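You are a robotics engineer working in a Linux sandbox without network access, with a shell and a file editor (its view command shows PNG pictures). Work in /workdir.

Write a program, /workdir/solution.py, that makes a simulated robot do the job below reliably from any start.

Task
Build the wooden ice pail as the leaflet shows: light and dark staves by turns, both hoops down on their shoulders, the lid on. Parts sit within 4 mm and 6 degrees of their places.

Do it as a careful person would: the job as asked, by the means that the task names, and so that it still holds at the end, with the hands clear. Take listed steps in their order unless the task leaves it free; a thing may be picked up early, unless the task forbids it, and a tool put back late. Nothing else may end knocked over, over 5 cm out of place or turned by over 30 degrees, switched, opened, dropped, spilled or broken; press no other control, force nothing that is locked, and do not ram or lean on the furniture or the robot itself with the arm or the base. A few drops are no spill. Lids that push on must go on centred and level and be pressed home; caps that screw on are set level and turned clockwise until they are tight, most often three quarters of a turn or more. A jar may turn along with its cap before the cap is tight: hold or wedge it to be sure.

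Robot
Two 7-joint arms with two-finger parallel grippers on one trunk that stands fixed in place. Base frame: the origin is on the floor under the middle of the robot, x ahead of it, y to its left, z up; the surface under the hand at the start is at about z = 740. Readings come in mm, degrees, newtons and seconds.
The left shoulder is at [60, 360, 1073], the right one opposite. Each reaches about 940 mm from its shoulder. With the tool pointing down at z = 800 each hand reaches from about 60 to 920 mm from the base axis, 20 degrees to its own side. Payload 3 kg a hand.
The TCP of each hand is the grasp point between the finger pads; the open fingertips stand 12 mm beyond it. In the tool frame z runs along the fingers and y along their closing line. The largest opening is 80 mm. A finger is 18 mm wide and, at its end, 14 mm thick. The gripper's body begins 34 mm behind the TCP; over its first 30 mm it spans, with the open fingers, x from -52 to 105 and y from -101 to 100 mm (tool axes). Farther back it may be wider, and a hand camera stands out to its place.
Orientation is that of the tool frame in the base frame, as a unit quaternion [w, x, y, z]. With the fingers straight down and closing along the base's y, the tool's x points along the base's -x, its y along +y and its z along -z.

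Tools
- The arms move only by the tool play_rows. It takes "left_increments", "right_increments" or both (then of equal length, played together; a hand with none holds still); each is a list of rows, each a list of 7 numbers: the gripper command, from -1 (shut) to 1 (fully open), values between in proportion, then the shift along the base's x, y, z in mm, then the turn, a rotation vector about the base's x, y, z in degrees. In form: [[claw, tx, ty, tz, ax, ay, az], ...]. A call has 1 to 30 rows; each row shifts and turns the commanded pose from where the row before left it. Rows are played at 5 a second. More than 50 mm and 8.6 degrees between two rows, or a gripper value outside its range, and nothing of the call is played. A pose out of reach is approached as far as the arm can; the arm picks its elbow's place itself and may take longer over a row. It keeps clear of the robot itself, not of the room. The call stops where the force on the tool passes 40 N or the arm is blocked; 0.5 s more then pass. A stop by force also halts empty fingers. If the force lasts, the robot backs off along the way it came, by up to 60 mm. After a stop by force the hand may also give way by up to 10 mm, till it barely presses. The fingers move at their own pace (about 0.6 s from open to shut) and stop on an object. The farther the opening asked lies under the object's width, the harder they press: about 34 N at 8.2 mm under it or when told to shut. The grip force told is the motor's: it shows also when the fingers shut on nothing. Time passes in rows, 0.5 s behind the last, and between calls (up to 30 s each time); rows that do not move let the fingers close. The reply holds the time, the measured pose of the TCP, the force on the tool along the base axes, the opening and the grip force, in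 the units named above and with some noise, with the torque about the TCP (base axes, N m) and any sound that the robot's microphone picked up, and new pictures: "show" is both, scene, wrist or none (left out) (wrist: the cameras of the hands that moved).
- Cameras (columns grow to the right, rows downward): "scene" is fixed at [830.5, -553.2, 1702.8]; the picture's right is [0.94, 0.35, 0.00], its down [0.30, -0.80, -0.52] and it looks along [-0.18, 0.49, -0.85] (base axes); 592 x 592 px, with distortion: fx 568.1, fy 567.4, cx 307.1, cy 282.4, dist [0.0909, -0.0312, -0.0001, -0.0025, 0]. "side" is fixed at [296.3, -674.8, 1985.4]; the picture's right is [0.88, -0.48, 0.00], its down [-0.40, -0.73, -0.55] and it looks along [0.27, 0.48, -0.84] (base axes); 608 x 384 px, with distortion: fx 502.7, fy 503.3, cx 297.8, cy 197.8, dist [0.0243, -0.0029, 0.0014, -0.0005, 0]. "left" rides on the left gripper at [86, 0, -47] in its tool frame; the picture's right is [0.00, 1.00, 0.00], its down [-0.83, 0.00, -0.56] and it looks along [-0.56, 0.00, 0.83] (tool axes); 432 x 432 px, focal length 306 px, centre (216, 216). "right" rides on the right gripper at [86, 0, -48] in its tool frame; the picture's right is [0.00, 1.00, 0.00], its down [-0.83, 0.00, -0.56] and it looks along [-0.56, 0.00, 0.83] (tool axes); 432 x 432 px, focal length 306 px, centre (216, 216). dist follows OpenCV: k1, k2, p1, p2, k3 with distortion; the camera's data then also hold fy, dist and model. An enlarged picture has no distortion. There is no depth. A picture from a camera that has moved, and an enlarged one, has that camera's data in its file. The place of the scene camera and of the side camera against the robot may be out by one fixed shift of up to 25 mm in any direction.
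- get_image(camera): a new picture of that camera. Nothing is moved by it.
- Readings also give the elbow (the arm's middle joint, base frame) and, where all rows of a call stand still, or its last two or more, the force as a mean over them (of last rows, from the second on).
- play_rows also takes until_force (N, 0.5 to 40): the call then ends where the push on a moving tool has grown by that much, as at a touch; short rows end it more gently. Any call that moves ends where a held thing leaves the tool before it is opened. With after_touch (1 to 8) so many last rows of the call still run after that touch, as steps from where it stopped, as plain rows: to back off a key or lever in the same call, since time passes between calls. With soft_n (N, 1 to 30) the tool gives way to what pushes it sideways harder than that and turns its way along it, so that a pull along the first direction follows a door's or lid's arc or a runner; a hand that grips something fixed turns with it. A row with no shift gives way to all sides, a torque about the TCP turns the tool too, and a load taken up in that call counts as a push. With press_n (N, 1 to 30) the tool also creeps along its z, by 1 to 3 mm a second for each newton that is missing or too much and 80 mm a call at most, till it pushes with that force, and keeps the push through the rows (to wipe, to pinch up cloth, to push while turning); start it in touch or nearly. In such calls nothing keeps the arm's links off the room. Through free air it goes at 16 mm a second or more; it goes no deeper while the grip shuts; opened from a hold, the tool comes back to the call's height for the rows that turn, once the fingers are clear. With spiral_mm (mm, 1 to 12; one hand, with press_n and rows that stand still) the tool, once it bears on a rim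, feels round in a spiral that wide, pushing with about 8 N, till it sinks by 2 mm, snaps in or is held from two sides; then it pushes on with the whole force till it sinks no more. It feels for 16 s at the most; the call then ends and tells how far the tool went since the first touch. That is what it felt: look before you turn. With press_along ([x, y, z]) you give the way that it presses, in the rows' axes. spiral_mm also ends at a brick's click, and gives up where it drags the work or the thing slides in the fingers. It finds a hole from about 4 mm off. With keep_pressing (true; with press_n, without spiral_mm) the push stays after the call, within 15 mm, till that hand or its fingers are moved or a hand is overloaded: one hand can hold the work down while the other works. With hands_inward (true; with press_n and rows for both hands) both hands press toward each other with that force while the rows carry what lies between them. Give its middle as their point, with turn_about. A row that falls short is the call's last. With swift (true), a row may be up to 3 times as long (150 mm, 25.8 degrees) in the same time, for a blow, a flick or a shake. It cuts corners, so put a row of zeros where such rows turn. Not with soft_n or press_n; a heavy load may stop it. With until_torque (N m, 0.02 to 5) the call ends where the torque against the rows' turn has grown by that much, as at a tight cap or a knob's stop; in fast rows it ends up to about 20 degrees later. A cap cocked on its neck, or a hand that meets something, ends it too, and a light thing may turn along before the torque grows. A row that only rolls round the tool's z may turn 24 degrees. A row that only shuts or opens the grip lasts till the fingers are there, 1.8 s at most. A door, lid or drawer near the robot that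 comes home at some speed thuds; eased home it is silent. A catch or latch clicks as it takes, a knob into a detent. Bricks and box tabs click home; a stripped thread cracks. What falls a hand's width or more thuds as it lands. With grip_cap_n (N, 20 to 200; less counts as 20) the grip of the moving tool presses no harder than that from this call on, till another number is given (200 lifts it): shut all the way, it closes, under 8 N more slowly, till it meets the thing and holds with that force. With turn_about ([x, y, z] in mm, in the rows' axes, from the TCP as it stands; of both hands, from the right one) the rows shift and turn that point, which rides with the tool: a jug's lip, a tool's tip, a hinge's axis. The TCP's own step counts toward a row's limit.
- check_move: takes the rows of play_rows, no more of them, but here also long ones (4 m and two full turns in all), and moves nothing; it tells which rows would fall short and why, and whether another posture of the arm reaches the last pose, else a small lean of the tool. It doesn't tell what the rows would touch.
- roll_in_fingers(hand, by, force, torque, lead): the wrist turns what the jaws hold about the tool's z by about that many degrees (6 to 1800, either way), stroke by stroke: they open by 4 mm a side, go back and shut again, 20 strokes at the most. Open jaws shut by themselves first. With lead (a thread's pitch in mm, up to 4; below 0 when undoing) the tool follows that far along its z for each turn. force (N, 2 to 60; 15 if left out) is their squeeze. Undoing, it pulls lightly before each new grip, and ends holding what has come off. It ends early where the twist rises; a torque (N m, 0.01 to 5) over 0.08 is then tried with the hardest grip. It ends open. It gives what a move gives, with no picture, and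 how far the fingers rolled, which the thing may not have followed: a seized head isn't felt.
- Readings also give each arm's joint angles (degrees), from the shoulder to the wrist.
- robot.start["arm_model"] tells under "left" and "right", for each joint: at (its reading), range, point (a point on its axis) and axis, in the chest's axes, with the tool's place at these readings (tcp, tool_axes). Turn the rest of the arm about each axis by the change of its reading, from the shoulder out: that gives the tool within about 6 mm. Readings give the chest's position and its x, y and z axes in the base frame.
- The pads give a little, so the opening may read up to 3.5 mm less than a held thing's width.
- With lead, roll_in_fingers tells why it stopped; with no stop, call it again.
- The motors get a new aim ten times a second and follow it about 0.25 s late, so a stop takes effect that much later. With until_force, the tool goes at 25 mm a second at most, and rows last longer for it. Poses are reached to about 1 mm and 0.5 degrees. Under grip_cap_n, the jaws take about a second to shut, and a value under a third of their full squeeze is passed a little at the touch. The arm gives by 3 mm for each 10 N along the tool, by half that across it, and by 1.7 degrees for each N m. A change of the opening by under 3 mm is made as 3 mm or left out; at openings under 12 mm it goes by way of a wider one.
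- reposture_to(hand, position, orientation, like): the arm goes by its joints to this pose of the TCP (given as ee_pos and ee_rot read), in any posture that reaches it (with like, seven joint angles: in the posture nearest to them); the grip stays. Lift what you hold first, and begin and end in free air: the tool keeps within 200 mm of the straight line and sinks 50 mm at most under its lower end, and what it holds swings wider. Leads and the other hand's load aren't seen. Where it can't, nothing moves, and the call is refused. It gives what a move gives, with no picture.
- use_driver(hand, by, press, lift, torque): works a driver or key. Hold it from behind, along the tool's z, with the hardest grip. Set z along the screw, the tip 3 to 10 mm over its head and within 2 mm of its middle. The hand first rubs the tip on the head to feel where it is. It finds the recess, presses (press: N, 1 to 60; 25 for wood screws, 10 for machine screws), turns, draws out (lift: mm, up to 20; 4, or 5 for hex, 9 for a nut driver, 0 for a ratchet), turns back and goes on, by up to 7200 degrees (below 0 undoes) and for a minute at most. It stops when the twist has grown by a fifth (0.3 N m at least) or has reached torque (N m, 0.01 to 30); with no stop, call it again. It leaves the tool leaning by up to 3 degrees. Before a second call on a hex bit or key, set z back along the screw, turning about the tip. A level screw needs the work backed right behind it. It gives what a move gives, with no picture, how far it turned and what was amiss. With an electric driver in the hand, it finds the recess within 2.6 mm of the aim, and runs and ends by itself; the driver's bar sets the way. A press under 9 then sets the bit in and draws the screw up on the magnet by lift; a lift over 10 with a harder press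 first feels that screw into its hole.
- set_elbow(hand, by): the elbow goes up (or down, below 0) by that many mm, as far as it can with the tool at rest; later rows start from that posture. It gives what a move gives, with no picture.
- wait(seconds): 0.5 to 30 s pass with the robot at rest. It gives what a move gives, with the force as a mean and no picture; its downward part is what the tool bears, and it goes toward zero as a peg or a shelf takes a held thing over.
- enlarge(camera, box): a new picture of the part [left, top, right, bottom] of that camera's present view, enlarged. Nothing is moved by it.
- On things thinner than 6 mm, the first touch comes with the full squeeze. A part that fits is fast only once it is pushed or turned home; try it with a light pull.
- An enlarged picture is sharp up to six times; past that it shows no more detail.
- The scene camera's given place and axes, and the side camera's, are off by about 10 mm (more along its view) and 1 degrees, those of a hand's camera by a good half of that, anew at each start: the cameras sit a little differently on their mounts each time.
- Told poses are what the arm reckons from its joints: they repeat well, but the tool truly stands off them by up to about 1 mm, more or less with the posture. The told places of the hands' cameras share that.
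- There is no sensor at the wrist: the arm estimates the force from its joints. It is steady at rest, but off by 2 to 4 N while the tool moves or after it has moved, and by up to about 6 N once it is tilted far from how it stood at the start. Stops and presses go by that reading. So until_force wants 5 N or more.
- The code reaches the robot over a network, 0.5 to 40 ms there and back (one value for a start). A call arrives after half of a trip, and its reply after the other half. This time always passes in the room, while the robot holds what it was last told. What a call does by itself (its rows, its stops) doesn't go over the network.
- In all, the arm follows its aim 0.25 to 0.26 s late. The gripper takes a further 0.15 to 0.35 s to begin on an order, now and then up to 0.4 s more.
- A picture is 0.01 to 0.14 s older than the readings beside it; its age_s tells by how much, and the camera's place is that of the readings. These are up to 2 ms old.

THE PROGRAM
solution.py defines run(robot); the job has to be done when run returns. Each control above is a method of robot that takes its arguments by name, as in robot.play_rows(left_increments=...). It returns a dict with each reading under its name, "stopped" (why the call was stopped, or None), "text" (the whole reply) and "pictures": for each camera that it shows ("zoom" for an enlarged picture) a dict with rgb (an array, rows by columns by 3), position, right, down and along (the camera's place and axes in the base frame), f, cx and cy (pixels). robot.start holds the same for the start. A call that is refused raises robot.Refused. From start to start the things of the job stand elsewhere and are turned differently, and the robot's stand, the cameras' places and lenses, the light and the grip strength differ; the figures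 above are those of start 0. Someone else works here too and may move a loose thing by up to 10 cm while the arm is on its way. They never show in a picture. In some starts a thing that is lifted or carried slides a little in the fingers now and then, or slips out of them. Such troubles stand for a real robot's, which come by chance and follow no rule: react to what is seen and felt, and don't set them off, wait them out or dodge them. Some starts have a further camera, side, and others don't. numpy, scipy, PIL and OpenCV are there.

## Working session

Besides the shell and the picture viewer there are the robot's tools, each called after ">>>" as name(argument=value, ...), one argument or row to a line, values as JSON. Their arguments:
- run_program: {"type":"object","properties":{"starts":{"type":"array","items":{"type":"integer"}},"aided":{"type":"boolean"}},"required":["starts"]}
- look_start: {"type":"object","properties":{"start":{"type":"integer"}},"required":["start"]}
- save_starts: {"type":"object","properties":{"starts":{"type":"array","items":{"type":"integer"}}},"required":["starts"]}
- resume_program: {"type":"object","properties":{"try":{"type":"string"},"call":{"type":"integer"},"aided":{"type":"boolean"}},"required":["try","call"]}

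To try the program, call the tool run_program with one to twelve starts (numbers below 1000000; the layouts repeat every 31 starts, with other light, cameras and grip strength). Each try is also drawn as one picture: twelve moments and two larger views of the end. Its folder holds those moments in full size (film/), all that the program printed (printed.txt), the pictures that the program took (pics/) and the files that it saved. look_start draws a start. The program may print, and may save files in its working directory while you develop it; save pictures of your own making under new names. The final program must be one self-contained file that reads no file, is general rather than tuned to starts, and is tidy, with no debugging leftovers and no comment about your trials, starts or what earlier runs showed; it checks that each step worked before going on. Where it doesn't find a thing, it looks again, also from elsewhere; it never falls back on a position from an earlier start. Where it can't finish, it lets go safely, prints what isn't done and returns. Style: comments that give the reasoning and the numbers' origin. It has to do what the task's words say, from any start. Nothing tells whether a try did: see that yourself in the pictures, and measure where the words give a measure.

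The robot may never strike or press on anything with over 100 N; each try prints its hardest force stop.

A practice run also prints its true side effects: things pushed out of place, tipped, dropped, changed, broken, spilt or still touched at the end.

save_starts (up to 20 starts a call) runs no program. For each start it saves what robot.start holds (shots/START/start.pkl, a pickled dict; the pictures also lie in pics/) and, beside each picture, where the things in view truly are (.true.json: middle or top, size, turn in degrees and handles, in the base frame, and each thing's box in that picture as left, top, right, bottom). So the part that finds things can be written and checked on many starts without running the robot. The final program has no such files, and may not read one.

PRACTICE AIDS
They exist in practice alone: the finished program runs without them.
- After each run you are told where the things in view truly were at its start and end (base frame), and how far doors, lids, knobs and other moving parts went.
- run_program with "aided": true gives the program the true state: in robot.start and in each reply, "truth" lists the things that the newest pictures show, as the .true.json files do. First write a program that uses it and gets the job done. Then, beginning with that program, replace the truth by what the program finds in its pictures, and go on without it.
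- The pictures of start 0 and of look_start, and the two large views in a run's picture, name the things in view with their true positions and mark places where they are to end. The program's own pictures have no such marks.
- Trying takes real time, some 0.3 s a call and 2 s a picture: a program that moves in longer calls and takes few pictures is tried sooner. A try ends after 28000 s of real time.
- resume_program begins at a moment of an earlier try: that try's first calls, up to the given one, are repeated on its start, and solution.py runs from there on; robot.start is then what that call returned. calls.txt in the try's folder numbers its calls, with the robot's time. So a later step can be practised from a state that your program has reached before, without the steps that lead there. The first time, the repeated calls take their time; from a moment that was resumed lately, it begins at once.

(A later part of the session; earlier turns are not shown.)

```bash
cd /workdir && ls && wc -l src/*.py && cat mk.sh && cat src/10_head.py src/20_shapes.py
```

```text
dev
lay.py
lg.py
m.py
mk.sh
mont.py
pics
rs.sh
runs
shots
show.py
solution.py
src
start0
v
   98 src/10_head.py
  277 src/20_shapes.py
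  296 src/30_vision.py
  201 src/40_arm.py
  221 src/50_parts.py
  345 src/60_bench.py
  187 src/65_plan.py
  344 src/70_job.py
 1969 total
#!/bin/bash
cd /workdir
if [ "$1" = final ]; then cat src/[0-9]*.py > solution.py; else cat src/[0-9]*.py dev/hooks.py $@ > solution.py; fi
python -m pyflakes solution.py 2>/dev/null; python -c "import solution" ; rm -f log.txt
"""Builds the wooden ice pail in the leaflet's order.

  1 foot   2 four light staves   3 four dark staves   4 black hoop
  5 brass hoop   6 steel liner   7 drain plate   8 lid

The fits are a few tenths of a millimetre wide, finer than the told camera
places and the arms' own reckoning.  So every part is an edge model that is
fitted to the hand cameras' pictures, and a held part is lined up against the
pail in pictures that show both at once: what is wrong with a camera's place
is then wrong for both alike and drops out.

Lengths are in mm, angles in degrees, poses are 4 x 4 matrices.
"""
import itertools
from collections import defaultdict, namedtuple

import cv2
import numpy as np
from numpy.linalg import inv, norm
from scipy.linalg import block_diag
from scipy.spatial import ConvexHull, KDTree
from scipy.spatial.transform import Rotation


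class Setback(Exception):
    """A try at a step did not work out; the text says why."""


# ---------------------------------------------------------------- geometry

UP = np.array([0.0, 0.0, 1.0])


def pose(p=(0, 0, 0), R=None):
    T = np.eye(4)
    T[:3, 3] = p
    if R is not None:
        T[:3, :3] = R
    return T


def rot(axis, degrees):
    return Rotation.from_euler(axis, degrees, degrees=True).as_matrix()


def turned(axis, degrees):
    return pose(R=rot(axis, degrees))


def apply(T, points):
    return np.asarray(points, float) @ T[:3, :3].T + T[:3, 3]


def from_vector(d):
    """The pose of a shift d[:3] and a rotation vector d[3:]."""
    return pose(d[:3], Rotation.from_rotvec(d[3:], degrees=True).as_matrix())


def to_vector(T):
    return np.r_[T[:3, 3], Rotation.from_matrix(T[:3, :3]).as_rotvec(degrees=True)]


def raised(T, height):
    return pose((0, 0, height)) @ T


def backed(T, distance):
    """A tool pose drawn back as nearly upwards as can be without its pads leaving their planes."""
    way = UP - T[2, 1] * T[:3, 1]
    return pose(distance * way / norm(way)) @ T


def heading(v):
    return np.degrees(np.arctan2(v[1], v[0]))


def direction(degrees):
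    return rot('z', degrees)[:, 0]


def wrap(angle, period=360.0):
    return (angle + period / 2) % period - period / 2


def lean(T):
    """The angle between a pose's z axis and the vertical."""
    return np.degrees(np.arccos(np.clip(T[2, 2], -1, 1)))


def grid(*axes):
    return np.array(list(itertools.product(*axes)), float)


def span(half, step):
    n = int(round(half / step))
    return np.arange(-n, n + 1) * step


# ------------------------------------------------------------------ shapes
# Sizes were measured by triangulation in enlarged pictures of the parts.

TABLE_Z = 740.0
BOARD_Z = 749.0                 # the work board is 9 mm thick
TAN_22 = np.tan(np.pi / 8)      # an octagon's half side per mm of apothem

FOOT_TOP = 30.0                 # rim and middle of the foot are equally high
GROOVE_FLOOR = 10.0
STAVE_APOTHEM = 52.0            # inner face of a 13 mm stave, centred in the 51.7 to 65.35 groove
STAVE_HEIGHT = 110.0
LOWER_SHOULDER, UPPER_SHOULDER = 44.0, 87.0     # above a stave's lower end
PAIL_TOP = GROOVE_FLOOR + STAVE_HEIGHT
LINER_HEIGHT, LINER_FLOOR = 104.0, 4.0
LID_PLUG = 7.0                  # the part of the lid that sinks into the liner


def octagon(apothem, z):
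    """Corners of an octagon whose sides face 0, 45, 90 ... degrees."""
    t = np.radians(45.0 * np.arange(8) - 22.5)
    r = apothem / np.cos(np.pi / 8)
    return np.c_[r * np.cos(t), r * np.sin(t), np.full(8, float(z))]


def circle(radius, z, n=24):
    t = np.arange(n) * 2 * np.pi / n
    return np.c_[radius * np.cos(t), radius * np.sin(t), np.full(n, float(z))]


class Shape:
    """A rigid thing: points on its edges, convex solids that hide what is
    behind them, and points on its faces where its colour can be read."""

    def __init__(self):
        self.points, self.tangents, self.lengths = [], [], []
        self.barrels, self.solids, self.corners, self.paint, self.cloud = [], [], [], [], []

    def line(self, a, b, n):
        a, b = np.asarray(a, float), np.asarray(b, float)
        # The ends are left out: at a corner two edges run into each other.
        for t in np.linspace(0.12, 0.88, n) if n > 1 else [0.5]:
            self.points.append(a + t * (b - a))
            self.tangents.append((b - a) / norm(b - a))
            self.lengths.append(norm(b - a) / n)

    def loop(self, corners, n):
        for a, b in zip(corners, np.roll(corners, -1, axis=0)):
            self.line(a, b, n)

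    def ring(self, radius, z, n):
        for p in circle(radius, z, n):
            self.points.append(p)
            self.tangents.append(np.array([-p[1], p[0], 0]) / radius)
            self.lengths.append(2 * np.pi * radius / n)

    def solid(self, *corners):
        corners = np.vstack(corners)
        hull = ConvexHull(corners)
        self.corners.append(corners)
        self.solids.append(np.unique(hull.equations.round(4), axis=0))
        for triangle in corners[hull.simplices]:
            for a, b in zip(triangle, np.roll(triangle, 1, axis=0)):
                self.cloud.extend(np.linspace(a, b, int(norm(b - a) / 6) + 2))

    def wall(self, *rings):
        """A hollow ring, as one convex solid a side."""
        n = len(rings[0])
        for k in range(n):
            self.solid(*[r[[k, (k + 1) % n]] for r in rings])

    def finish(self):
        for name in ('points', 'tangents', 'lengths', 'paint', 'cloud'):
            setattr(self, name, np.array(getattr(self, name), float))
        self.cloud, self.sparse = (self.cloud[np.unique(self.cloud // cell, axis=0, return_index=True)[1]]
                                   for cell in (4, 14))
        self.middle = (self.cloud.min(0) + self.cloud.max(0)) / 2
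        self.radius = norm(self.cloud - self.middle, axis=1).max() + 4
        most = max(len(s) for s in self.solids)
        self.planes = np.array([s[np.arange(most) % len(s)] for s in self.solids])
        return self

    def hides(self, eye, points):
        """Which points lie behind or in this shape (all in its own frame)."""
        rays = eye - points
        t = np.clip(((self.middle - points) * rays).sum(1) / (rays * rays).sum(1), 0, 1)
        near = norm(points + t[:, None] * rays - self.middle, axis=1) < self.radius
        hidden = np.zeros(len(points), bool)
        if near.any():
            normals = self.planes[..., :3]
            # The solids are shrunk by 0.12 mm so that they don't hide their own edges.
            a = np.einsum('nd,skd->nsk', points[near], normals) + self.planes[..., 3] + 0.12
            b = np.einsum('nd,skd->nsk', rays[near], normals)
            cut = -a / np.where(abs(b) < 1e-9, 1e-9, b)
            enter = np.where(b <= -1e-9, cut, 0).max(2)
            leave = np.where(b > -1e-9, cut, 1).min(2)
            hidden[near] = (enter < leave).any(1)
        return hidden

    def outline(self, eye):
        """Points, tangents and lengths of the edges that can be seen from eye."""
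        P, D, L = [self.points], [self.tangents], [self.lengths]
        for radius, low, high in self.barrels:      # a round side's outline moves with the eye
            if norm(eye[:2]) > radius + 1:
                swing = np.degrees(np.arccos(radius / norm(eye[:2])))
                n = max(2, int((high - low) / 6))
                for side in (-swing, swing):
                    foot = radius * direction(heading(eye) + side)
                    P.append(foot + np.linspace(low + 2, high - 2, n)[:, None] * UP)
                    D.append(np.tile(UP, (n, 1)))
                    L.append(np.full(n, (high - low) / n))
        P, D, L = np.vstack(P), np.vstack(D), np.concatenate(L)
        seen = ~self.hides(eye, P)
        return P[seen], D[seen], L[seen]


def foot_shape():
    """Origin under its middle."""
    s = Shape()
    for apothem, z, n in ((69.15, 30, 8), (66.85, 30, 6), (65.35, 28.3, 6), (49.7, 30, 7),
                          (51.7, 28, 6), (69.15, 10, 6), (69.15, 2, 6)):
        s.loop(octagon(apothem, z), n)
    s.solid(octagon(69.15, 0), octagon(69.15, GROOVE_FLOOR))
    s.solid(octagon(51.7, 0), octagon(51.7, 28), octagon(49.7, 30))
    s.wall(octagon(69.15, 0), octagon(69.15, 30), octagon(66.85, 30),
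           octagon(65.35, 28.3), octagon(65.35, 0))
    s.paint = circle(30, 30)
    return s.finish()


def stave_shape():
    """Origin at the lower middle of the flat inner face, x towards the stepped outer face."""
    def section(thick, z):
        inner, outer = 21.18, 21.18 + thick * TAN_22
        return np.array([[0, -inner, z], [thick, -outer, z], [thick, outer, z], [0, inner, z]])

    s = Shape()
    for thick, low, high, n in ((13.05, 1.2, LOWER_SHOULDER, 8), (10.55, LOWER_SHOULDER, UPPER_SHOULDER, 8),
                                (8.1, UPPER_SHOULDER, 107.05, 4)):
        a, b = section(thick, low), section(thick, high)
        s.solid(a, b)
        for k in range(4):
            s.line(a[k], b[k], n)
        s.line(a[1], a[2], 7)
        s.line(b[1], b[2], 7)
        # The grain changes at each step; seen edge on, these short lines are all that fixes a stave's lean.
        s.line(a[0], a[1], 6)
        s.line(a[3], a[2], 6)
        s.paint += [[x, y, (low + high) / 2 + dz] for x in (0, thick) for y in (-12, 0, 12) for dz in (-5, 5)]
    end, top = section(13.05, 1.2), section(6.05, STAVE_HEIGHT)
    s.solid(section(8.1, 107.05), top)
    s.line(end[0], end[3], 7)
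    for edge, n in (([0, 1], 4), ([2, 3], 4), ([0, 3], 8), ([1, 2], 8)):
        s.line(*top[edge], n)
    return s.finish()


def hoop_shape(inner, outer, height, lug_end, lug_height):
    """Origin under its middle, the two lugs along x; their flats are 14 mm wide."""
    s = Shape()
    rings = [octagon(a, z) for a in (inner, outer) for z in (0.3, height)]
    for corners in rings:
        s.loop(corners, 7)
    s.wall(*rings)
    for side in (-1, 1):
        low, high = (np.array([[side * outer, -7, z], [side * lug_end, -7, z],
                               [side * lug_end, 7, z], [side * outer, 7, z]]) for z in (0.3, lug_height))
        s.solid(low, high)
        for k in range(3):
            s.line(low[k], low[k + 1], 3)
            s.line(high[k], high[k + 1], 3)
        for k in (1, 2):
            s.line(low[k], high[k], 2)
    s.paint = [p for a in (inner, outer) for p in circle(a, height / 2, 8)]
    s.outer = outer
    return s.finish()


def liner_shape():
    s = Shape()
    for radius, z in ((50.5, LINER_HEIGHT), (46.5, LINER_HEIGHT), (50.5, 0.5)):
        s.ring(radius, z, 56)
    s.barrels = [(50.5, 0, LINER_HEIGHT)]
    s.wall(*[circle(r, z) for r in (47.0, 50.5) for z in (0, LINER_HEIGHT)])
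    s.solid(circle(50.5, 0), circle(50.5, LINER_FLOOR))
    s.paint = np.vstack([circle(50.5, z) for z in (30, 70)])
    return s.finish()


def drain_shape():
    """A 91 mm plate on a ring, with a post whose knob is 16 mm thick."""
    s = Shape()
    for radius, z, n in ((45.65, 11.8, 64), (8, 68, 14), (8, 86, 14), (6.1, 88.2, 12)):
        s.ring(radius, z, n)
    s.barrels = [(5, 12, 68), (8, 68, 86)]
    s.solid(circle(40, 0), circle(40, 9))
    s.solid(circle(45.6, 9), circle(45.6, 11.8))
    s.solid(circle(5, 11.8, 12), circle(5, 68, 12))
    s.solid(circle(8, 68, 12), circle(8, 86, 12), circle(6.1, 88.2, 12))
    s.paint = np.vstack([circle(13, 11.8, 8), circle(42, 11.8)])
    return s.finish()


def lid_shape():
    """A 108 mm disc over its plug, with a knob 26 mm thick."""
    s = Shape()
    for radius, z, n in ((53.9, LID_PLUG, 56), (53.9, 14.1, 56), (49.9, 18.2, 56),
                         (13, 29.2, 18), (13, 40.1, 18), (10, 43.1, 16)):
        s.ring(radius, z, n)
    s.barrels = [(13, 29, 40)]
    s.solid(circle(45.5, 0), circle(45.5, LID_PLUG))
    s.solid(circle(53.9, LID_PLUG), circle(53.9, 14.1), circle(49.9, 18.2))
    s.solid(circle(7, 18, 12), circle(7, 29.2, 12))
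    s.solid(circle(13, 29.2, 16), circle(13, 40.1, 16), circle(10, 43.1, 16))
    s.paint = circle(35, 18.2)
    return s.finish()


BOARD_HALF = np.array([160.0, 400.0])
# Middles of the eight holders on the board, whose x points away from the robot.
HOLDERS = np.array([(-115.5, side * (105.0 + 83 * k), 0) for side in (1, -1) for k in range(4)])
RAIL_HEIGHT = 12.0


def board_shape():
    """Origin in the middle of its top; each holder is a pair of rails."""
    s = Shape()
    corners = np.array([[-1, -1, 0], [1, -1, 0], [1, 1, 0], [-1, 1, 0]]) * np.r_[BOARD_HALF, 0]
    s.loop(corners, 50)
    for holder in HOLDERS:
        for side in (-1, 1):
            s.solid(holder + grid((7 * side, 13 * side), (-20, 20), (0, RAIL_HEIGHT)))
    s.corners.append(corners)
    s.paint = grid(np.arange(-80, 150, 20), np.arange(-380, 390, 20), [0])
    return s.finish()


SHAPES = {
    'board': board_shape(), 'foot': foot_shape(), 'stave': stave_shape(),
    'black hoop': hoop_shape(63.2, 66.15, 16, 82.0, 16),
    'brass hoop': hoop_shape(61.0, 63.85, 12, 79.8, 11.5),
    'liner': liner_shape(), 'drain plate': drain_shape(), 'lid': lid_shape(),
}


def finger_boxes(opening):
    """Low and high corners, in the tool frame, of both pads and both fingers above them."""
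    gap = opening / 2
    boxes = []
    for side in (-1, 1):
        for x, ys, zs in ((9.5, (0, 14.5), (-7, 12)), (11, (8, 27), (-34, -7))):
            y = sorted(side * (gap + v) for v in ys)
            boxes.append([(-x, y[0], zs[0]), (x, y[1], zs[1])])
    return np.array(boxes, float)


# The rest of the hand as seen by the other hand's camera, within the told outer bounds.
BODY_BOXES = np.array([
    [(-21, -102, -100), (21, 102, -34)],        # palm
    [(-52, -19, -90), (-20, 19, -49)],          # the box on its back
    [(68, -20, -90), (110, 20, -38)],           # camera
    [(20, -12, -100), (70, 12, -62)],           # its bracket
    [(-88, -88, -260), (88, 88, -98)],          # wrist, whichever way it is turned
], float)


def corners_of(boxes):
    return np.vstack([grid(*zip(*box)) for box in boxes])


def hand_shape(boxes):
    s = Shape()
    for low, high in boxes:
        # 1 mm larger all round, so that a finger's own edges aren't taken for a part's.
        s.solid(grid(*zip(low - 1, high + 1)))
    return s.finish()
```

```bash
cd /workdir && cat src/30_vision.py src/40_arm.py
```

```text
# ------------------------------------------------------------------ vision

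# The hand camera in the tool frame as the robot tells it (x right, y down, z along the view).
TOLD_MOUNT = pose((85.9, 0, -47.7), rot('y', -34.22) @ rot('z', 90))
PICTURE, FOCAL = 432, 305.8
# How far a tool may truly stand off its told pose: shifts, then turns.
TOOL_DOUBT = (0.7, 0.7, 0.7, 0.12, 0.12, 0.12)
# Between flat pads a part can only slide along them and turn about the closing line (tool axes).
PADS = (2, 0.25, 2, 0.7, 2, 0.25)
# Search width and tolerance in pixels for each round of a fit.
WIDE = ((14, 8), (10, 5), (6, 3), (4, 2), (3, 1.5), (2, 1))
NARROW = WIDE[2:]
TURNS = 12                      # edge directions that a search tells apart


def turn_of(normals):
    return np.round(np.arctan2(normals[:, 1], normals[:, 0]) * TURNS / np.pi).astype(int) % TURNS


class Node:
    """A pose relative to a parent (None: the base frame), and what is believed of it beforehand."""

    def __init__(self, T, doubt=TOOL_DOUBT, parent=None):
        self.parent = parent
        self.believe(doubt, T)

    def believe(self, doubt, T=None):
        """doubt: the likely errors, three shifts and three turns, along the parent's axes."""
        self.T = (self.T if T is None else T).copy()
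        self.prior, R = self.T.copy(), self.T[:3, :3]
        lever = self.T[:3, 3] if doubt is PADS else np.zeros(3)     # a held part turns about the TCP
        scale = np.block([[R, np.radians(np.cross(lever, R.T).T)], [np.zeros((3, 3)), R]]) / np.c_[list(doubt)]
        self.stiffness = scale.T @ scale

    def chain(self):
        return (self.parent.chain() if self.parent else []) + [self]

    def world(self):
        return self.parent.world() @ self.T if self.parent else self.T


class Thing:
    """A shape at a pose."""

    def __init__(self, name, shape, node=None):
        self.name, self.shape, self.node = name, shape, node

    def pose(self):
        return self.node.world()

    def middle(self):
        return apply(self.pose(), self.shape.middle)


class View:
    """A hand camera's picture.  tool is the hand's pose when it was taken and
    mount the camera's pose on the hand; a fit may adjust both."""

    def __init__(self, picture, mount):
        axes = Rotation.from_matrix(np.array([picture[k] for k in ('right', 'down', 'along')]).T)
        self.told = pose(picture['position'], axes.as_matrix()) @ inv(TOLD_MOUNT)
        self.tool, self.mount = Node(self.told), mount
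        self.rgb, self.f = picture['rgb'], picture['f']
        self.centre = np.array([picture['cx'], picture['cy']]) - 0.5
        # The root evens out the grain between bright and dark faces.
        self.image = cv2.GaussianBlur(np.sqrt(self.rgb.astype(np.float32) + 10), (0, 0), 0.7)
        self.hands = []         # the robot's hands, which hide things in this picture
        self.maps, self.heed = {}, np.ones((TURNS, PICTURE, PICTURE), np.uint8)

    def camera(self):
        return self.tool.world() @ self.mount.T

    def pixels(self, X):
        return self.f * X[..., :2] / np.maximum(X[..., 2:], 1.0) + self.centre

    def across(self, X, D):
        """Unit normals in the picture of edges along D at X, and their pixels per mm."""
        t = D[:, :2] - X[:, :2] / X[:, 2:] * D[:, 2:]
        length = norm(t, axis=1) + 1e-9
        return np.c_[-t[:, 1], t[:, 0]] / length[:, None], length * self.f / X[:, 2]

    def overlook(self, things):
        """From now on the edges of these things are no evidence for anything else."""
        self.maps, self.heed = {}, np.ones_like(self.heed)
        for thing in things:
            P, D, L = self.edges_of(thing, things)
            A = inv(self.camera()) @ thing.pose()
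            X, D = apply(A, P), D @ A[:3, :3].T
            ends = [np.rint(self.pixels(X + side * L[:, None] * D)).astype(int).tolist() for side in (-0.7, 0.7)]
            for a, b, turn in zip(*ends, turn_of(self.across(X, D)[0])):
                for k in range(turn - 2, turn + 3):
                    cv2.line(self.heed[k % TURNS], a, b, 0, 4)

    def unhidden(self, points, others):
        """Which points (base frame) are hidden neither by others nor by the fingers."""
        eye = self.camera()[:3, 3]
        seen = np.ones(len(points), bool)
        for other in list(others) + self.hands:
            if seen.any():
                back = inv(other.pose())
                seen[seen] = ~other.shape.hides(apply(back, eye), apply(back, points[seen]))
        return seen

    def shows(self, points, others=()):
        """Which points are in the picture and not hidden."""
        X = apply(inv(self.camera()), points)
        u = self.pixels(X)
        seen = (X[:, 2] > 20) & (u > 4).all(1) & (u < PICTURE - 5).all(1)
        seen[seen] = self.unhidden(points[seen], others)
        return seen

    def edges_of(self, thing, others):
        """The thing's edge points, tangents and lengths that this picture should show."""
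        T = thing.pose()
        P, D, L = thing.shape.outline(apply(inv(T), self.camera()[:3, 3]))
        seen = self.shows(apply(T, P), [o for o in others if o is not thing])
        return P[seen], D[seen], L[seen]

    def nearest_edges(self, u, normals, width, tolerance):
        """Along each normal: the offset of the likeliest edge, and its strength (0: none)."""
        steps = np.arange(-width - 1, width + 1.01, 0.5)
        along = np.c_[normals[:, 1], -normals[:, 0]]
        profile = 0
        for k in (-2, -1, 0, 1, 2):
            at = (u[:, None] + steps[None, :, None] * normals[:, None] + k * along[:, None]).astype(np.float32)
            profile = profile + cv2.remap(self.image, at[..., 0], at[..., 1], cv2.INTER_CUBIC,
                                          borderMode=cv2.BORDER_REPLICATE) / 5
        slope = norm(profile[:, 2:] - profile[:, :-2], axis=2)
        steps = steps[2:-2]
        a, b, c = slope[:, :-2], slope[:, 1:-1], slope[:, 2:]
        peak = (b > a) & (b >= c) & (b > 0.14)          # grain alone stays under this
        best = (peak * np.sqrt(b) * np.exp(-0.5 * (steps / tolerance) ** 2)).argmax(1)
        a, b, c, peak = (v[np.arange(len(u)), best] for v in (a, b, c, peak))
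        return steps[best] + 0.25 * (a - c) / np.minimum(a - 2 * b + c, -1e-6), b * peak

    def edge_maps(self, spread):
        """For each edge direction, how much more edge lies within spread pixels than is usual there."""
        if spread not in self.maps:
            gx, gy = (cv2.Sobel(self.image, cv2.CV_32F, *d) / 8 for d in ((1, 0), (0, 1)))
            c, s = (cv2.GaussianBlur(m.sum(2), (0, 0), 0.8) for m in (gx * gx - gy * gy, 2 * gx * gy))
            power = np.hypot(c, s)
            strength = power / (power + max(0.03, 8 * np.median(power)))
            angle = np.arctan2(s, c) / 2
            disc = cv2.getStructuringElement(cv2.MORPH_ELLIPSE, (2 * spread - 1,) * 2)
            maps = [self.heed[k] * strength * np.cos(angle - k * np.pi / TURNS) ** 16 for k in range(TURNS)]
            maps = np.array([cv2.GaussianBlur(cv2.dilate(m, disc), (0, 0), 0.5 * spread) for m in maps], np.float32)
            self.maps[spread] = maps - 0.7 * cv2.GaussianBlur(maps.mean(0), (0, 0), 4.0 * spread)
        return self.maps[spread]

    def scan(self, shape, T, shifts, step, others):
        """Edge evidence for the shape at T moved by each shift (base frame), which lie step mm
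        apart, and the length of edge in pixels that it rests on."""
        camera = self.camera()
        A = inv(camera) @ T
        middle = apply(A, shape.middle)
        slack = self.f * (shape.radius + norm(shifts, axis=1).max()) / max(middle[2], 1.0)
        if middle[2] < 40 or abs(self.pixels(middle) - PICTURE / 2).max() > PICTURE / 2 + slack:
            return 0.0, 0.0
        P, D, L = shape.outline(inv(A)[:3, 3])
        X = apply(A, P)
        keep = np.flatnonzero((X[:, 2] > 20) & self.unhidden(apply(T, P), others))
        if len(keep) < 8:
            return 0.0, 0.0
        every = len(keep) // 140 + 1
        X, D, L = X[keep[::every]], D[keep[::every]], L[keep[::every]] * every
        normals, scale = self.across(X, D @ A[:3, :3].T)
        maps = self.edge_maps(int(np.clip(round(0.6 * step * self.f / np.median(X[:, 2])), 1, 8)))
        u = self.pixels(X.astype(np.float32) + (shifts @ camera[:3, :3]).astype(np.float32)[:, None])
        u = np.rint(u).astype(np.int32)
        inside = ((u >= 0) & (u < PICTURE)).all(2)
        u *= inside[..., None]
        return (maps[turn_of(normals), u[..., 1], u[..., 0]] * inside) @ (L * scale), inside @ (L * scale)

    def colour(self, thing, others):
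        """The median colour of the thing's faces, or None if too little of them shows."""
        T, camera = thing.pose(), self.camera()
        paint = thing.shape.paint
        paint = apply(T, paint[~thing.shape.hides(apply(inv(T), camera[:3, 3]), paint)])
        paint = paint[self.shows(paint, [o for o in others if o is not thing])]
        if len(paint) < 4:
            return None
        u = np.rint(self.pixels(apply(inv(camera), paint))).astype(int)
        return np.median(self.rgb[u[:, 1], u[:, 0]], axis=0) + 1.0


def scan(views, shape, poses, shifts, step, others=(), count=1, ground=None):
    """Tries each pose at each shift; returns the best-scoring places, each well apart from the better
    ones.  With a Ground, each place is first lowered onto it, and left out if it couldn't stay there."""
    found = []
    for T in poses:
        moves = shifts
        if ground:
            T, moves = ground.rest(shape, T, shifts)
        if len(moves):
            sums, lengths = zip(*[v.scan(shape, T, moves, step, others) for v in views])
            # The added length keeps a few edges at a picture's border from scoring well.
            scores = sum(sums, np.zeros(len(moves))) / (sum(lengths) + 250.0)
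            found.append((scores.max(), pose(moves[scores.argmax()]) @ T))
    best = []
    for _, T in sorted(found, key=lambda entry: -entry[0]):
        if len(best) < count and all(norm(T[:3, 3] - U[:3, 3]) > 2.5 * step for U in best):
            best.append(T)
    return best


def search(views, shape, poses, half, step, others=(), count=1, ground=None):
    """Scans over the table, up to half (x, y) from each pose."""
    # What shows of a shape changes with its place, so a wide area is taken tile by tile.
    tiles = np.ceil(np.array(half) / 65.0).astype(int)
    reach = np.array(half) / tiles
    middles = grid(*[(2 * np.arange(n) - n + 1) * r for n, r in zip(tiles, reach)], [0])
    return scan(views, shape, [pose(m) @ T for m in middles for T in poses],
                grid(span(reach[0], step), span(reach[1], step), [0]), step, others, count, ground)


class Match:
    """A thing's edge points in one view, paired with edges found in the picture."""

    def __init__(self, view, thing, edges, width, tolerance):
        self.view, self.thing = view, thing
        P, D, L = edges
        A = inv(view.camera()) @ thing.pose()
        X = apply(A, P)
        u = view.pixels(X)
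        self.normals, scale = view.across(X, D @ A[:3, :3].T)
        offsets, strength = view.nearest_edges(u, self.normals, width, tolerance)
        self.points, self.found = P, u + offsets[:, None] * self.normals
        # Points that crowd together in the picture tell no more than one of them does.
        self.share = np.minimum(1.0, L * scale / 6)
        self.weights = np.minimum(1.0, strength / 0.6) * self.share
        self.hits = (strength > 0) & (abs(offsets) < 1.3)
        self.marks = np.minimum(1.0, strength / 0.5) * np.exp(-0.5 * (offsets / np.hypot(0.8, 0.15 * scale)) ** 2)
        column, row = np.clip(np.rint(u), 0, PICTURE - 1).astype(int).T
        overlooked = view.heed[turn_of(self.normals), row, column] == 0
        self.marks[overlooked] = 0.0
        self.share[overlooked] *= 0.3

    def linearise(self, index):
        """Residuals in pixels, and their derivatives by the nodes in index."""
        view, camera = self.view, self.view.camera()
        W = apply(self.thing.pose(), self.points)
        X = apply(inv(camera), W)
        residuals = ((view.pixels(X) - self.found) * self.normals).sum(1)
        slope = np.c_[self.normals, -(self.normals * X[:, :2]).sum(1) / X[:, 2]] * (view.f / X[:, 2:])
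        slope = slope @ camera[:3, :3].T
        frames = [(n, n.world(), 1) for n in self.thing.node.chain()]
        frames += [(n, n.world(), -1) for n in view.tool.chain()] + [(view.mount, camera, -1)]
        J = np.zeros((len(W), 6 * len(index)))
        for node, F, sign in frames:
            if node in index:
                g = slope @ F[:3, :3]
                k = 6 * index[node]
                J[:, k:k + 6] += sign * np.c_[g, np.radians(np.cross(apply(inv(F), W), g))]
        return residuals, J


def adjust(matches, nodes, tolerance, rounds=3):
    """Gauss-Newton steps on the nodes; residuals well over tolerance count for little."""
    index = {node: k for k, node in enumerate(nodes)}
    for _ in range(rounds):
        H = block_diag(*[n.stiffness for n in nodes])
        b = H @ np.concatenate([to_vector(inv(n.prior) @ n.T) for n in nodes])
        for match in matches:
            r, J = match.linearise(index)
            # Neighbouring points err together, so each is credited with 1 px, not its own 0.2 px.
            w = match.weights / (1 + (r / (0.5 * tolerance)) ** 2)
            H += J.T @ (J * w[:, None])
            b += J.T @ (w * r)
        for node, d in zip(nodes, np.linalg.solve(H, -b).reshape(-1, 6)):
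            node.T = node.T @ from_vector(d)


def pair_up(pairs, others, width, tolerance, cache=None):
    cache = {} if cache is None else cache
    for view, thing in pairs:
        if (view, thing) not in cache:
            cache[view, thing] = view.edges_of(thing, others)
    return [Match(v, t, cache[v, t], width, tolerance) for v, t in pairs if len(cache[v, t][0]) >= 3]


def fit(pairs, nodes, others=(), schedule=WIDE):
    """Moves the nodes till each (view, thing) pair's edges lie on the picture's; returns the matches."""
    cache = {}
    for k, (width, tolerance) in enumerate(schedule):
        if k == 2:
            cache = {}          # what is hidden may have changed with the first, large steps
        adjust(pair_up(pairs, others, width, tolerance, cache), nodes, tolerance)
    return pair_up(pairs, others, 2, 1, cache)


def support(matches, thing=None):
    """The share of a thing's expected edges that the pictures really show."""
    mine = [m for m in matches if thing is None or m.thing is thing]
    return sum((m.share * m.marks).sum() for m in mine) / (sum(m.share.sum() for m in mine) + 3.0)


# -------------------------------------------------------------------- arms

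DOWN = np.diag([-1.0, 1.0, -1.0])       # fingers straight down, camera on the robot's side
# From the arm model: the wrist's centre lies 207 mm behind the TCP and 88 mm beside the tool's
# axis, and gets 719 mm from the shoulder when the elbow is straight.
WRIST_BEHIND, WRIST_BESIDE, STRETCH_LIMIT = 207.0, 88.0, 712.0
# Joint 7 lets the tool turn from -119 to 209 degrees (mirrored on the left) against the arm's heading.
ROLL_RANGE = (-119.0, 209.0)


def tool_axes(yaw, tilt=0.0):
    """Tool axes turned by yaw; tilt above 0 swings the fingers away from the camera's side."""
    return rot('z', yaw) @ rot('y', -tilt) @ DOWN


class Arm:
    def __init__(self, robot, name):
        self.robot, self.name = robot, name
        self.side = 1 if name == 'right' else -1
        self.shoulder = np.array([60.0, -360.0 * self.side, 1073.0])
        # The told mount is off by about 6 mm and 0.6 degrees.
        self.mount = Node(TOLD_MOUNT, (7, 7, 7, 0.7, 0.7, 0.7))
        self.claw, self.held, self.reply, self.stopped = 1.0, None, robot.start, None
        self.node = Node(np.eye(4))     # what is held hangs on this
        self.grip, self.source = None, None     # the Grip with which it is held, and the tool pose it was taken at
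        # The joints stick and slip, so the tool is at up to 0.5 mm from its aim.
        self.at = self.aim = self.measured()

    @property
    def at(self):
        return self.node.T

    @at.setter
    def at(self, T):
        self.node.T = T

    def read(self, key):
        return self.reply[f'{self.name}_{key}']

    def measured(self):
        w, x, y, z = self.read('ee_rot')
        return pose(self.read('ee_pos'), Rotation.from_quat([x, y, z, w]).as_matrix())

    def width(self):
        return self.read('grip_width')

    def is_empty(self):
        return self.width() < 1.0

    def holds(self):
        """Whether the opening fits the held part; the pads give by up to 3.5 mm."""
        return max(self.grip.width - 3.8, 1.0) < self.width() < self.grip.width + 2.5

    def stretch(self, T):
        """How far from the shoulder the wrist's centre has to be for a tool pose (or many)."""
        z = T[..., :3, 2]
        v = T[..., :3, 3] - WRIST_BEHIND * z - self.shoulder
        return np.hypot((v * z).sum(-1), norm(np.cross(v, z), axis=-1) - WRIST_BESIDE)

    def angles(self, T):
        """A tool pose's yaw, unwound as joint 7 has to take it, and its swing off the vertical."""
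        x, y, z, w = Rotation.from_matrix(T[:3, :3] @ DOWN).as_quat()
        ahead = heading(T[:3, 3] - self.shoulder)
        middle = ahead + self.side * np.mean(ROLL_RANGE)
        yaw = middle + wrap(2 * np.degrees(np.arctan2(z, w)) - middle)
        return yaw, Rotation.from_matrix(rot('z', -yaw) @ T[:3, :3] @ DOWN).as_rotvec(degrees=True)

    def roll_room(self, T):
        """Roughly how many degrees joint 7 has left at a tool pose."""
        roll = self.side * (self.angles(T)[0] - heading(T[:3, 3] - self.shoulder))
        return min(roll - ROLL_RANGE[0], ROLL_RANGE[1] - roll)

    def between(self, A, B, step, turn):
        """Poses from A (left out) to B, at most step mm and turn degrees apart.  The swing turns
        along with the yaw, so a part that is upright at both ends is upright all the way."""
        (yaw_a, swing_a), (yaw_b, swing_b) = self.angles(A), self.angles(B)
        rows = max(norm(B[:3, 3] - A[:3, 3]) / step, (abs(yaw_b - yaw_a) + norm(swing_b - swing_a)) / turn)
        return [pose(A[:3, 3] + t * (B[:3, 3] - A[:3, 3]),
                     rot('z', yaw_a + t * (yaw_b - yaw_a))
                     @ from_vector(np.r_[0, 0, 0, swing_a + t * (swing_b - swing_a)])[:3, :3] @ DOWN)
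                for t in np.linspace(0, 1, max(1, int(np.ceil(rows))) + 1)[1:]]

    def path(self, targets, step, turn=8.0, start=None):
        starts = [self.aim if start is None else start] + list(targets)
        return [T for A, B in zip(starts, targets) for T in self.between(A, B, step, turn)]

    def within_reach(self, T, limit=STRETCH_LIMIT - 15):
        """The pose, drawn level towards the shoulder as far as the arm needs."""
        while self.stretch(T) > limit and norm((T[:3, 3] - self.shoulder)[:2]) > 300:
            T = pose(-4 * direction(heading(T[:3, 3] - self.shoulder))) @ T
        return T

    def route(self, A, B, height):
        """Corners of a way from A up to a height of the TCP, across, and down to B."""
        up, over = (raised(T, max(0.0, height - T[2, 3])) for T in (A, B))
        across = [self.within_reach(T) for T in self.between(up, over, 90.0, 24.0)[:-1]]
        return [up] + across + [over, B]

    def rows(self, poses):
        rows = []
        for A, B in zip([self.aim] + poses, poses):
            turn = Rotation.from_matrix(B[:3, :3] @ A[:3, :3].T).as_rotvec(degrees=True)
            rows.append([float(v) for v in (self.claw, *(B[:3, 3] - A[:3, 3]), *turn)])
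        return rows

    def can_follow(self, targets):
        """Whether the robot's own check finds the straight moves through targets in reach."""
        rows = self.rows(self.path(targets, 400.0, 60.0))
        try:
            return 'every row is in reach' in self.robot.check_move(**{f'{self.name}_increments': rows})['text']
        except self.robot.Refused:      # more rows or turns than one check takes: the model has to do
            return True

    def play(self, poses, **options):
        """Plays the poses; False if the robot stopped on the way."""
        for k in range(0, len(poses), 30):
            chunk = poses[k:k + 30]
            self.reply = self.robot.play_rows(**{f'{self.name}_increments': self.rows(chunk)}, **options)
            self.at, self.aim, self.stopped = self.measured(), chunk[-1], self.reply['stopped']
            if self.stopped:
                self.aim = self.at
                return False
        return True

    def move(self, *targets, step=40.0):
        """Straight moves through free air, begun and ended gently so that a held part isn't jerked."""
        corners = [self.aim] + self.path(targets, step)
        corners = corners[:1] + [B for A, B in zip(corners, corners[1:]) if norm(to_vector(inv(A) @ B)) > 0.01]
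        poses = []
        for k, (A, B) in enumerate(zip(corners, corners[1:])):
            poses += self.between(A, B, step / 2.5, 3.5) if k in (0, len(corners) - 2) else [B]
        if not self.play(poses):
            raise Setback(f'the {self.name} arm was stopped on its way: {self.stopped}')

    def reposture(self, T, joints):
        """Goes to a pose by the joints, in the posture nearest to the one given; False if refused."""
        x, y, z, w = Rotation.from_matrix(T[:3, :3]).as_quat()
        try:
            self.reply = self.robot.reposture_to(hand=self.name, position=T[:3, 3].tolist(),
                                                 orientation=[w, x, y, z], like=list(joints))
        except self.robot.Refused:
            return False
        self.at = self.aim = self.measured()
        return not self.reply['stopped']

    def feel(self, target, force, step=4.0):
        """A slow straight move that ends at a touch; True if nothing was touched."""
        return self.play(self.path([target], step, 1.0), until_force=force)

    def ease(self):
        """Takes the push off a hand that bears down on something, so that it won't drop as it lets go."""
        if self.at[2, 3] - self.aim[2, 3] > 1.5:
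            self.play([raised(self.aim, self.at[2, 3] - self.aim[2, 3] - 1.0)])

    def put_down(self, T, slow):
        """Goes straight down to T or to a touch, the last mm of the way slowly."""
        if self.feel(raised(T, slow), 7, 4.0):
            self.feel(T, 7, 1.2)
        self.ease()

    def settle(self):
        self.reply = self.robot.wait(seconds=0.5)
        self.at = self.measured()

    def jaws(self, opening):
        """Sets the opening (0: shut with the full squeeze) and waits for the fingers."""
        claw = float(np.clip(opening / 40.0 - 1, -1, 1))
        if claw != self.claw:
            self.claw = claw
            self.play([self.aim])

    def camera_pose(self, point, distance, yaw, tilt=0.0):
        """The tool pose that has a point in the middle of the picture."""
        axes = tool_axes(yaw, tilt)
        return pose(point - axes @ (self.mount.T[:3, 3] + distance * self.mount.T[:3, 2]), axes)

    def picture(self, points=None, margin=10.0):
        """A View, enlarged to the points (base frame) and margin mm round them."""
        box = None
        if points is not None:
            X = apply(inv(self.at @ self.mount.T), points)
            X = X[X[:, 2] > 20]
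            if len(X):
                u = FOCAL * X[:, :2] / X[:, 2:] + PICTURE / 2
                pad = FOCAL * margin / X[:, 2:]
                low, high = np.clip((u - pad).min(0), 0, PICTURE), np.clip((u + pad).max(0), 0, PICTURE)
                size = int(max((high - low).max(), PICTURE / 6))        # sharp up to six times
                corner = np.clip((low + high - size) / 2, 0, PICTURE - size).astype(int)
                if size < 0.9 * PICTURE:
                    box = [int(v) for v in (*corner, *(corner + size))]
        if box:
            view = View(self.robot.enlarge(camera=self.name, box=box)['pictures']['zoom'], self.mount)
        else:
            view = View(self.robot.get_image(camera=self.name)['pictures'][self.name], self.mount)
        view.hands = [Thing('fingers', hand_shape(finger_boxes(self.width())), view.tool)]
        self.at = view.told             # the camera's place is told more finely than the tool's
        # After a stop the aim is known only roughly; on average it lies where the tool does.
        self.aim = self.aim @ from_vector(0.3 * to_vector(inv(self.aim) @ self.at))
        return view
```

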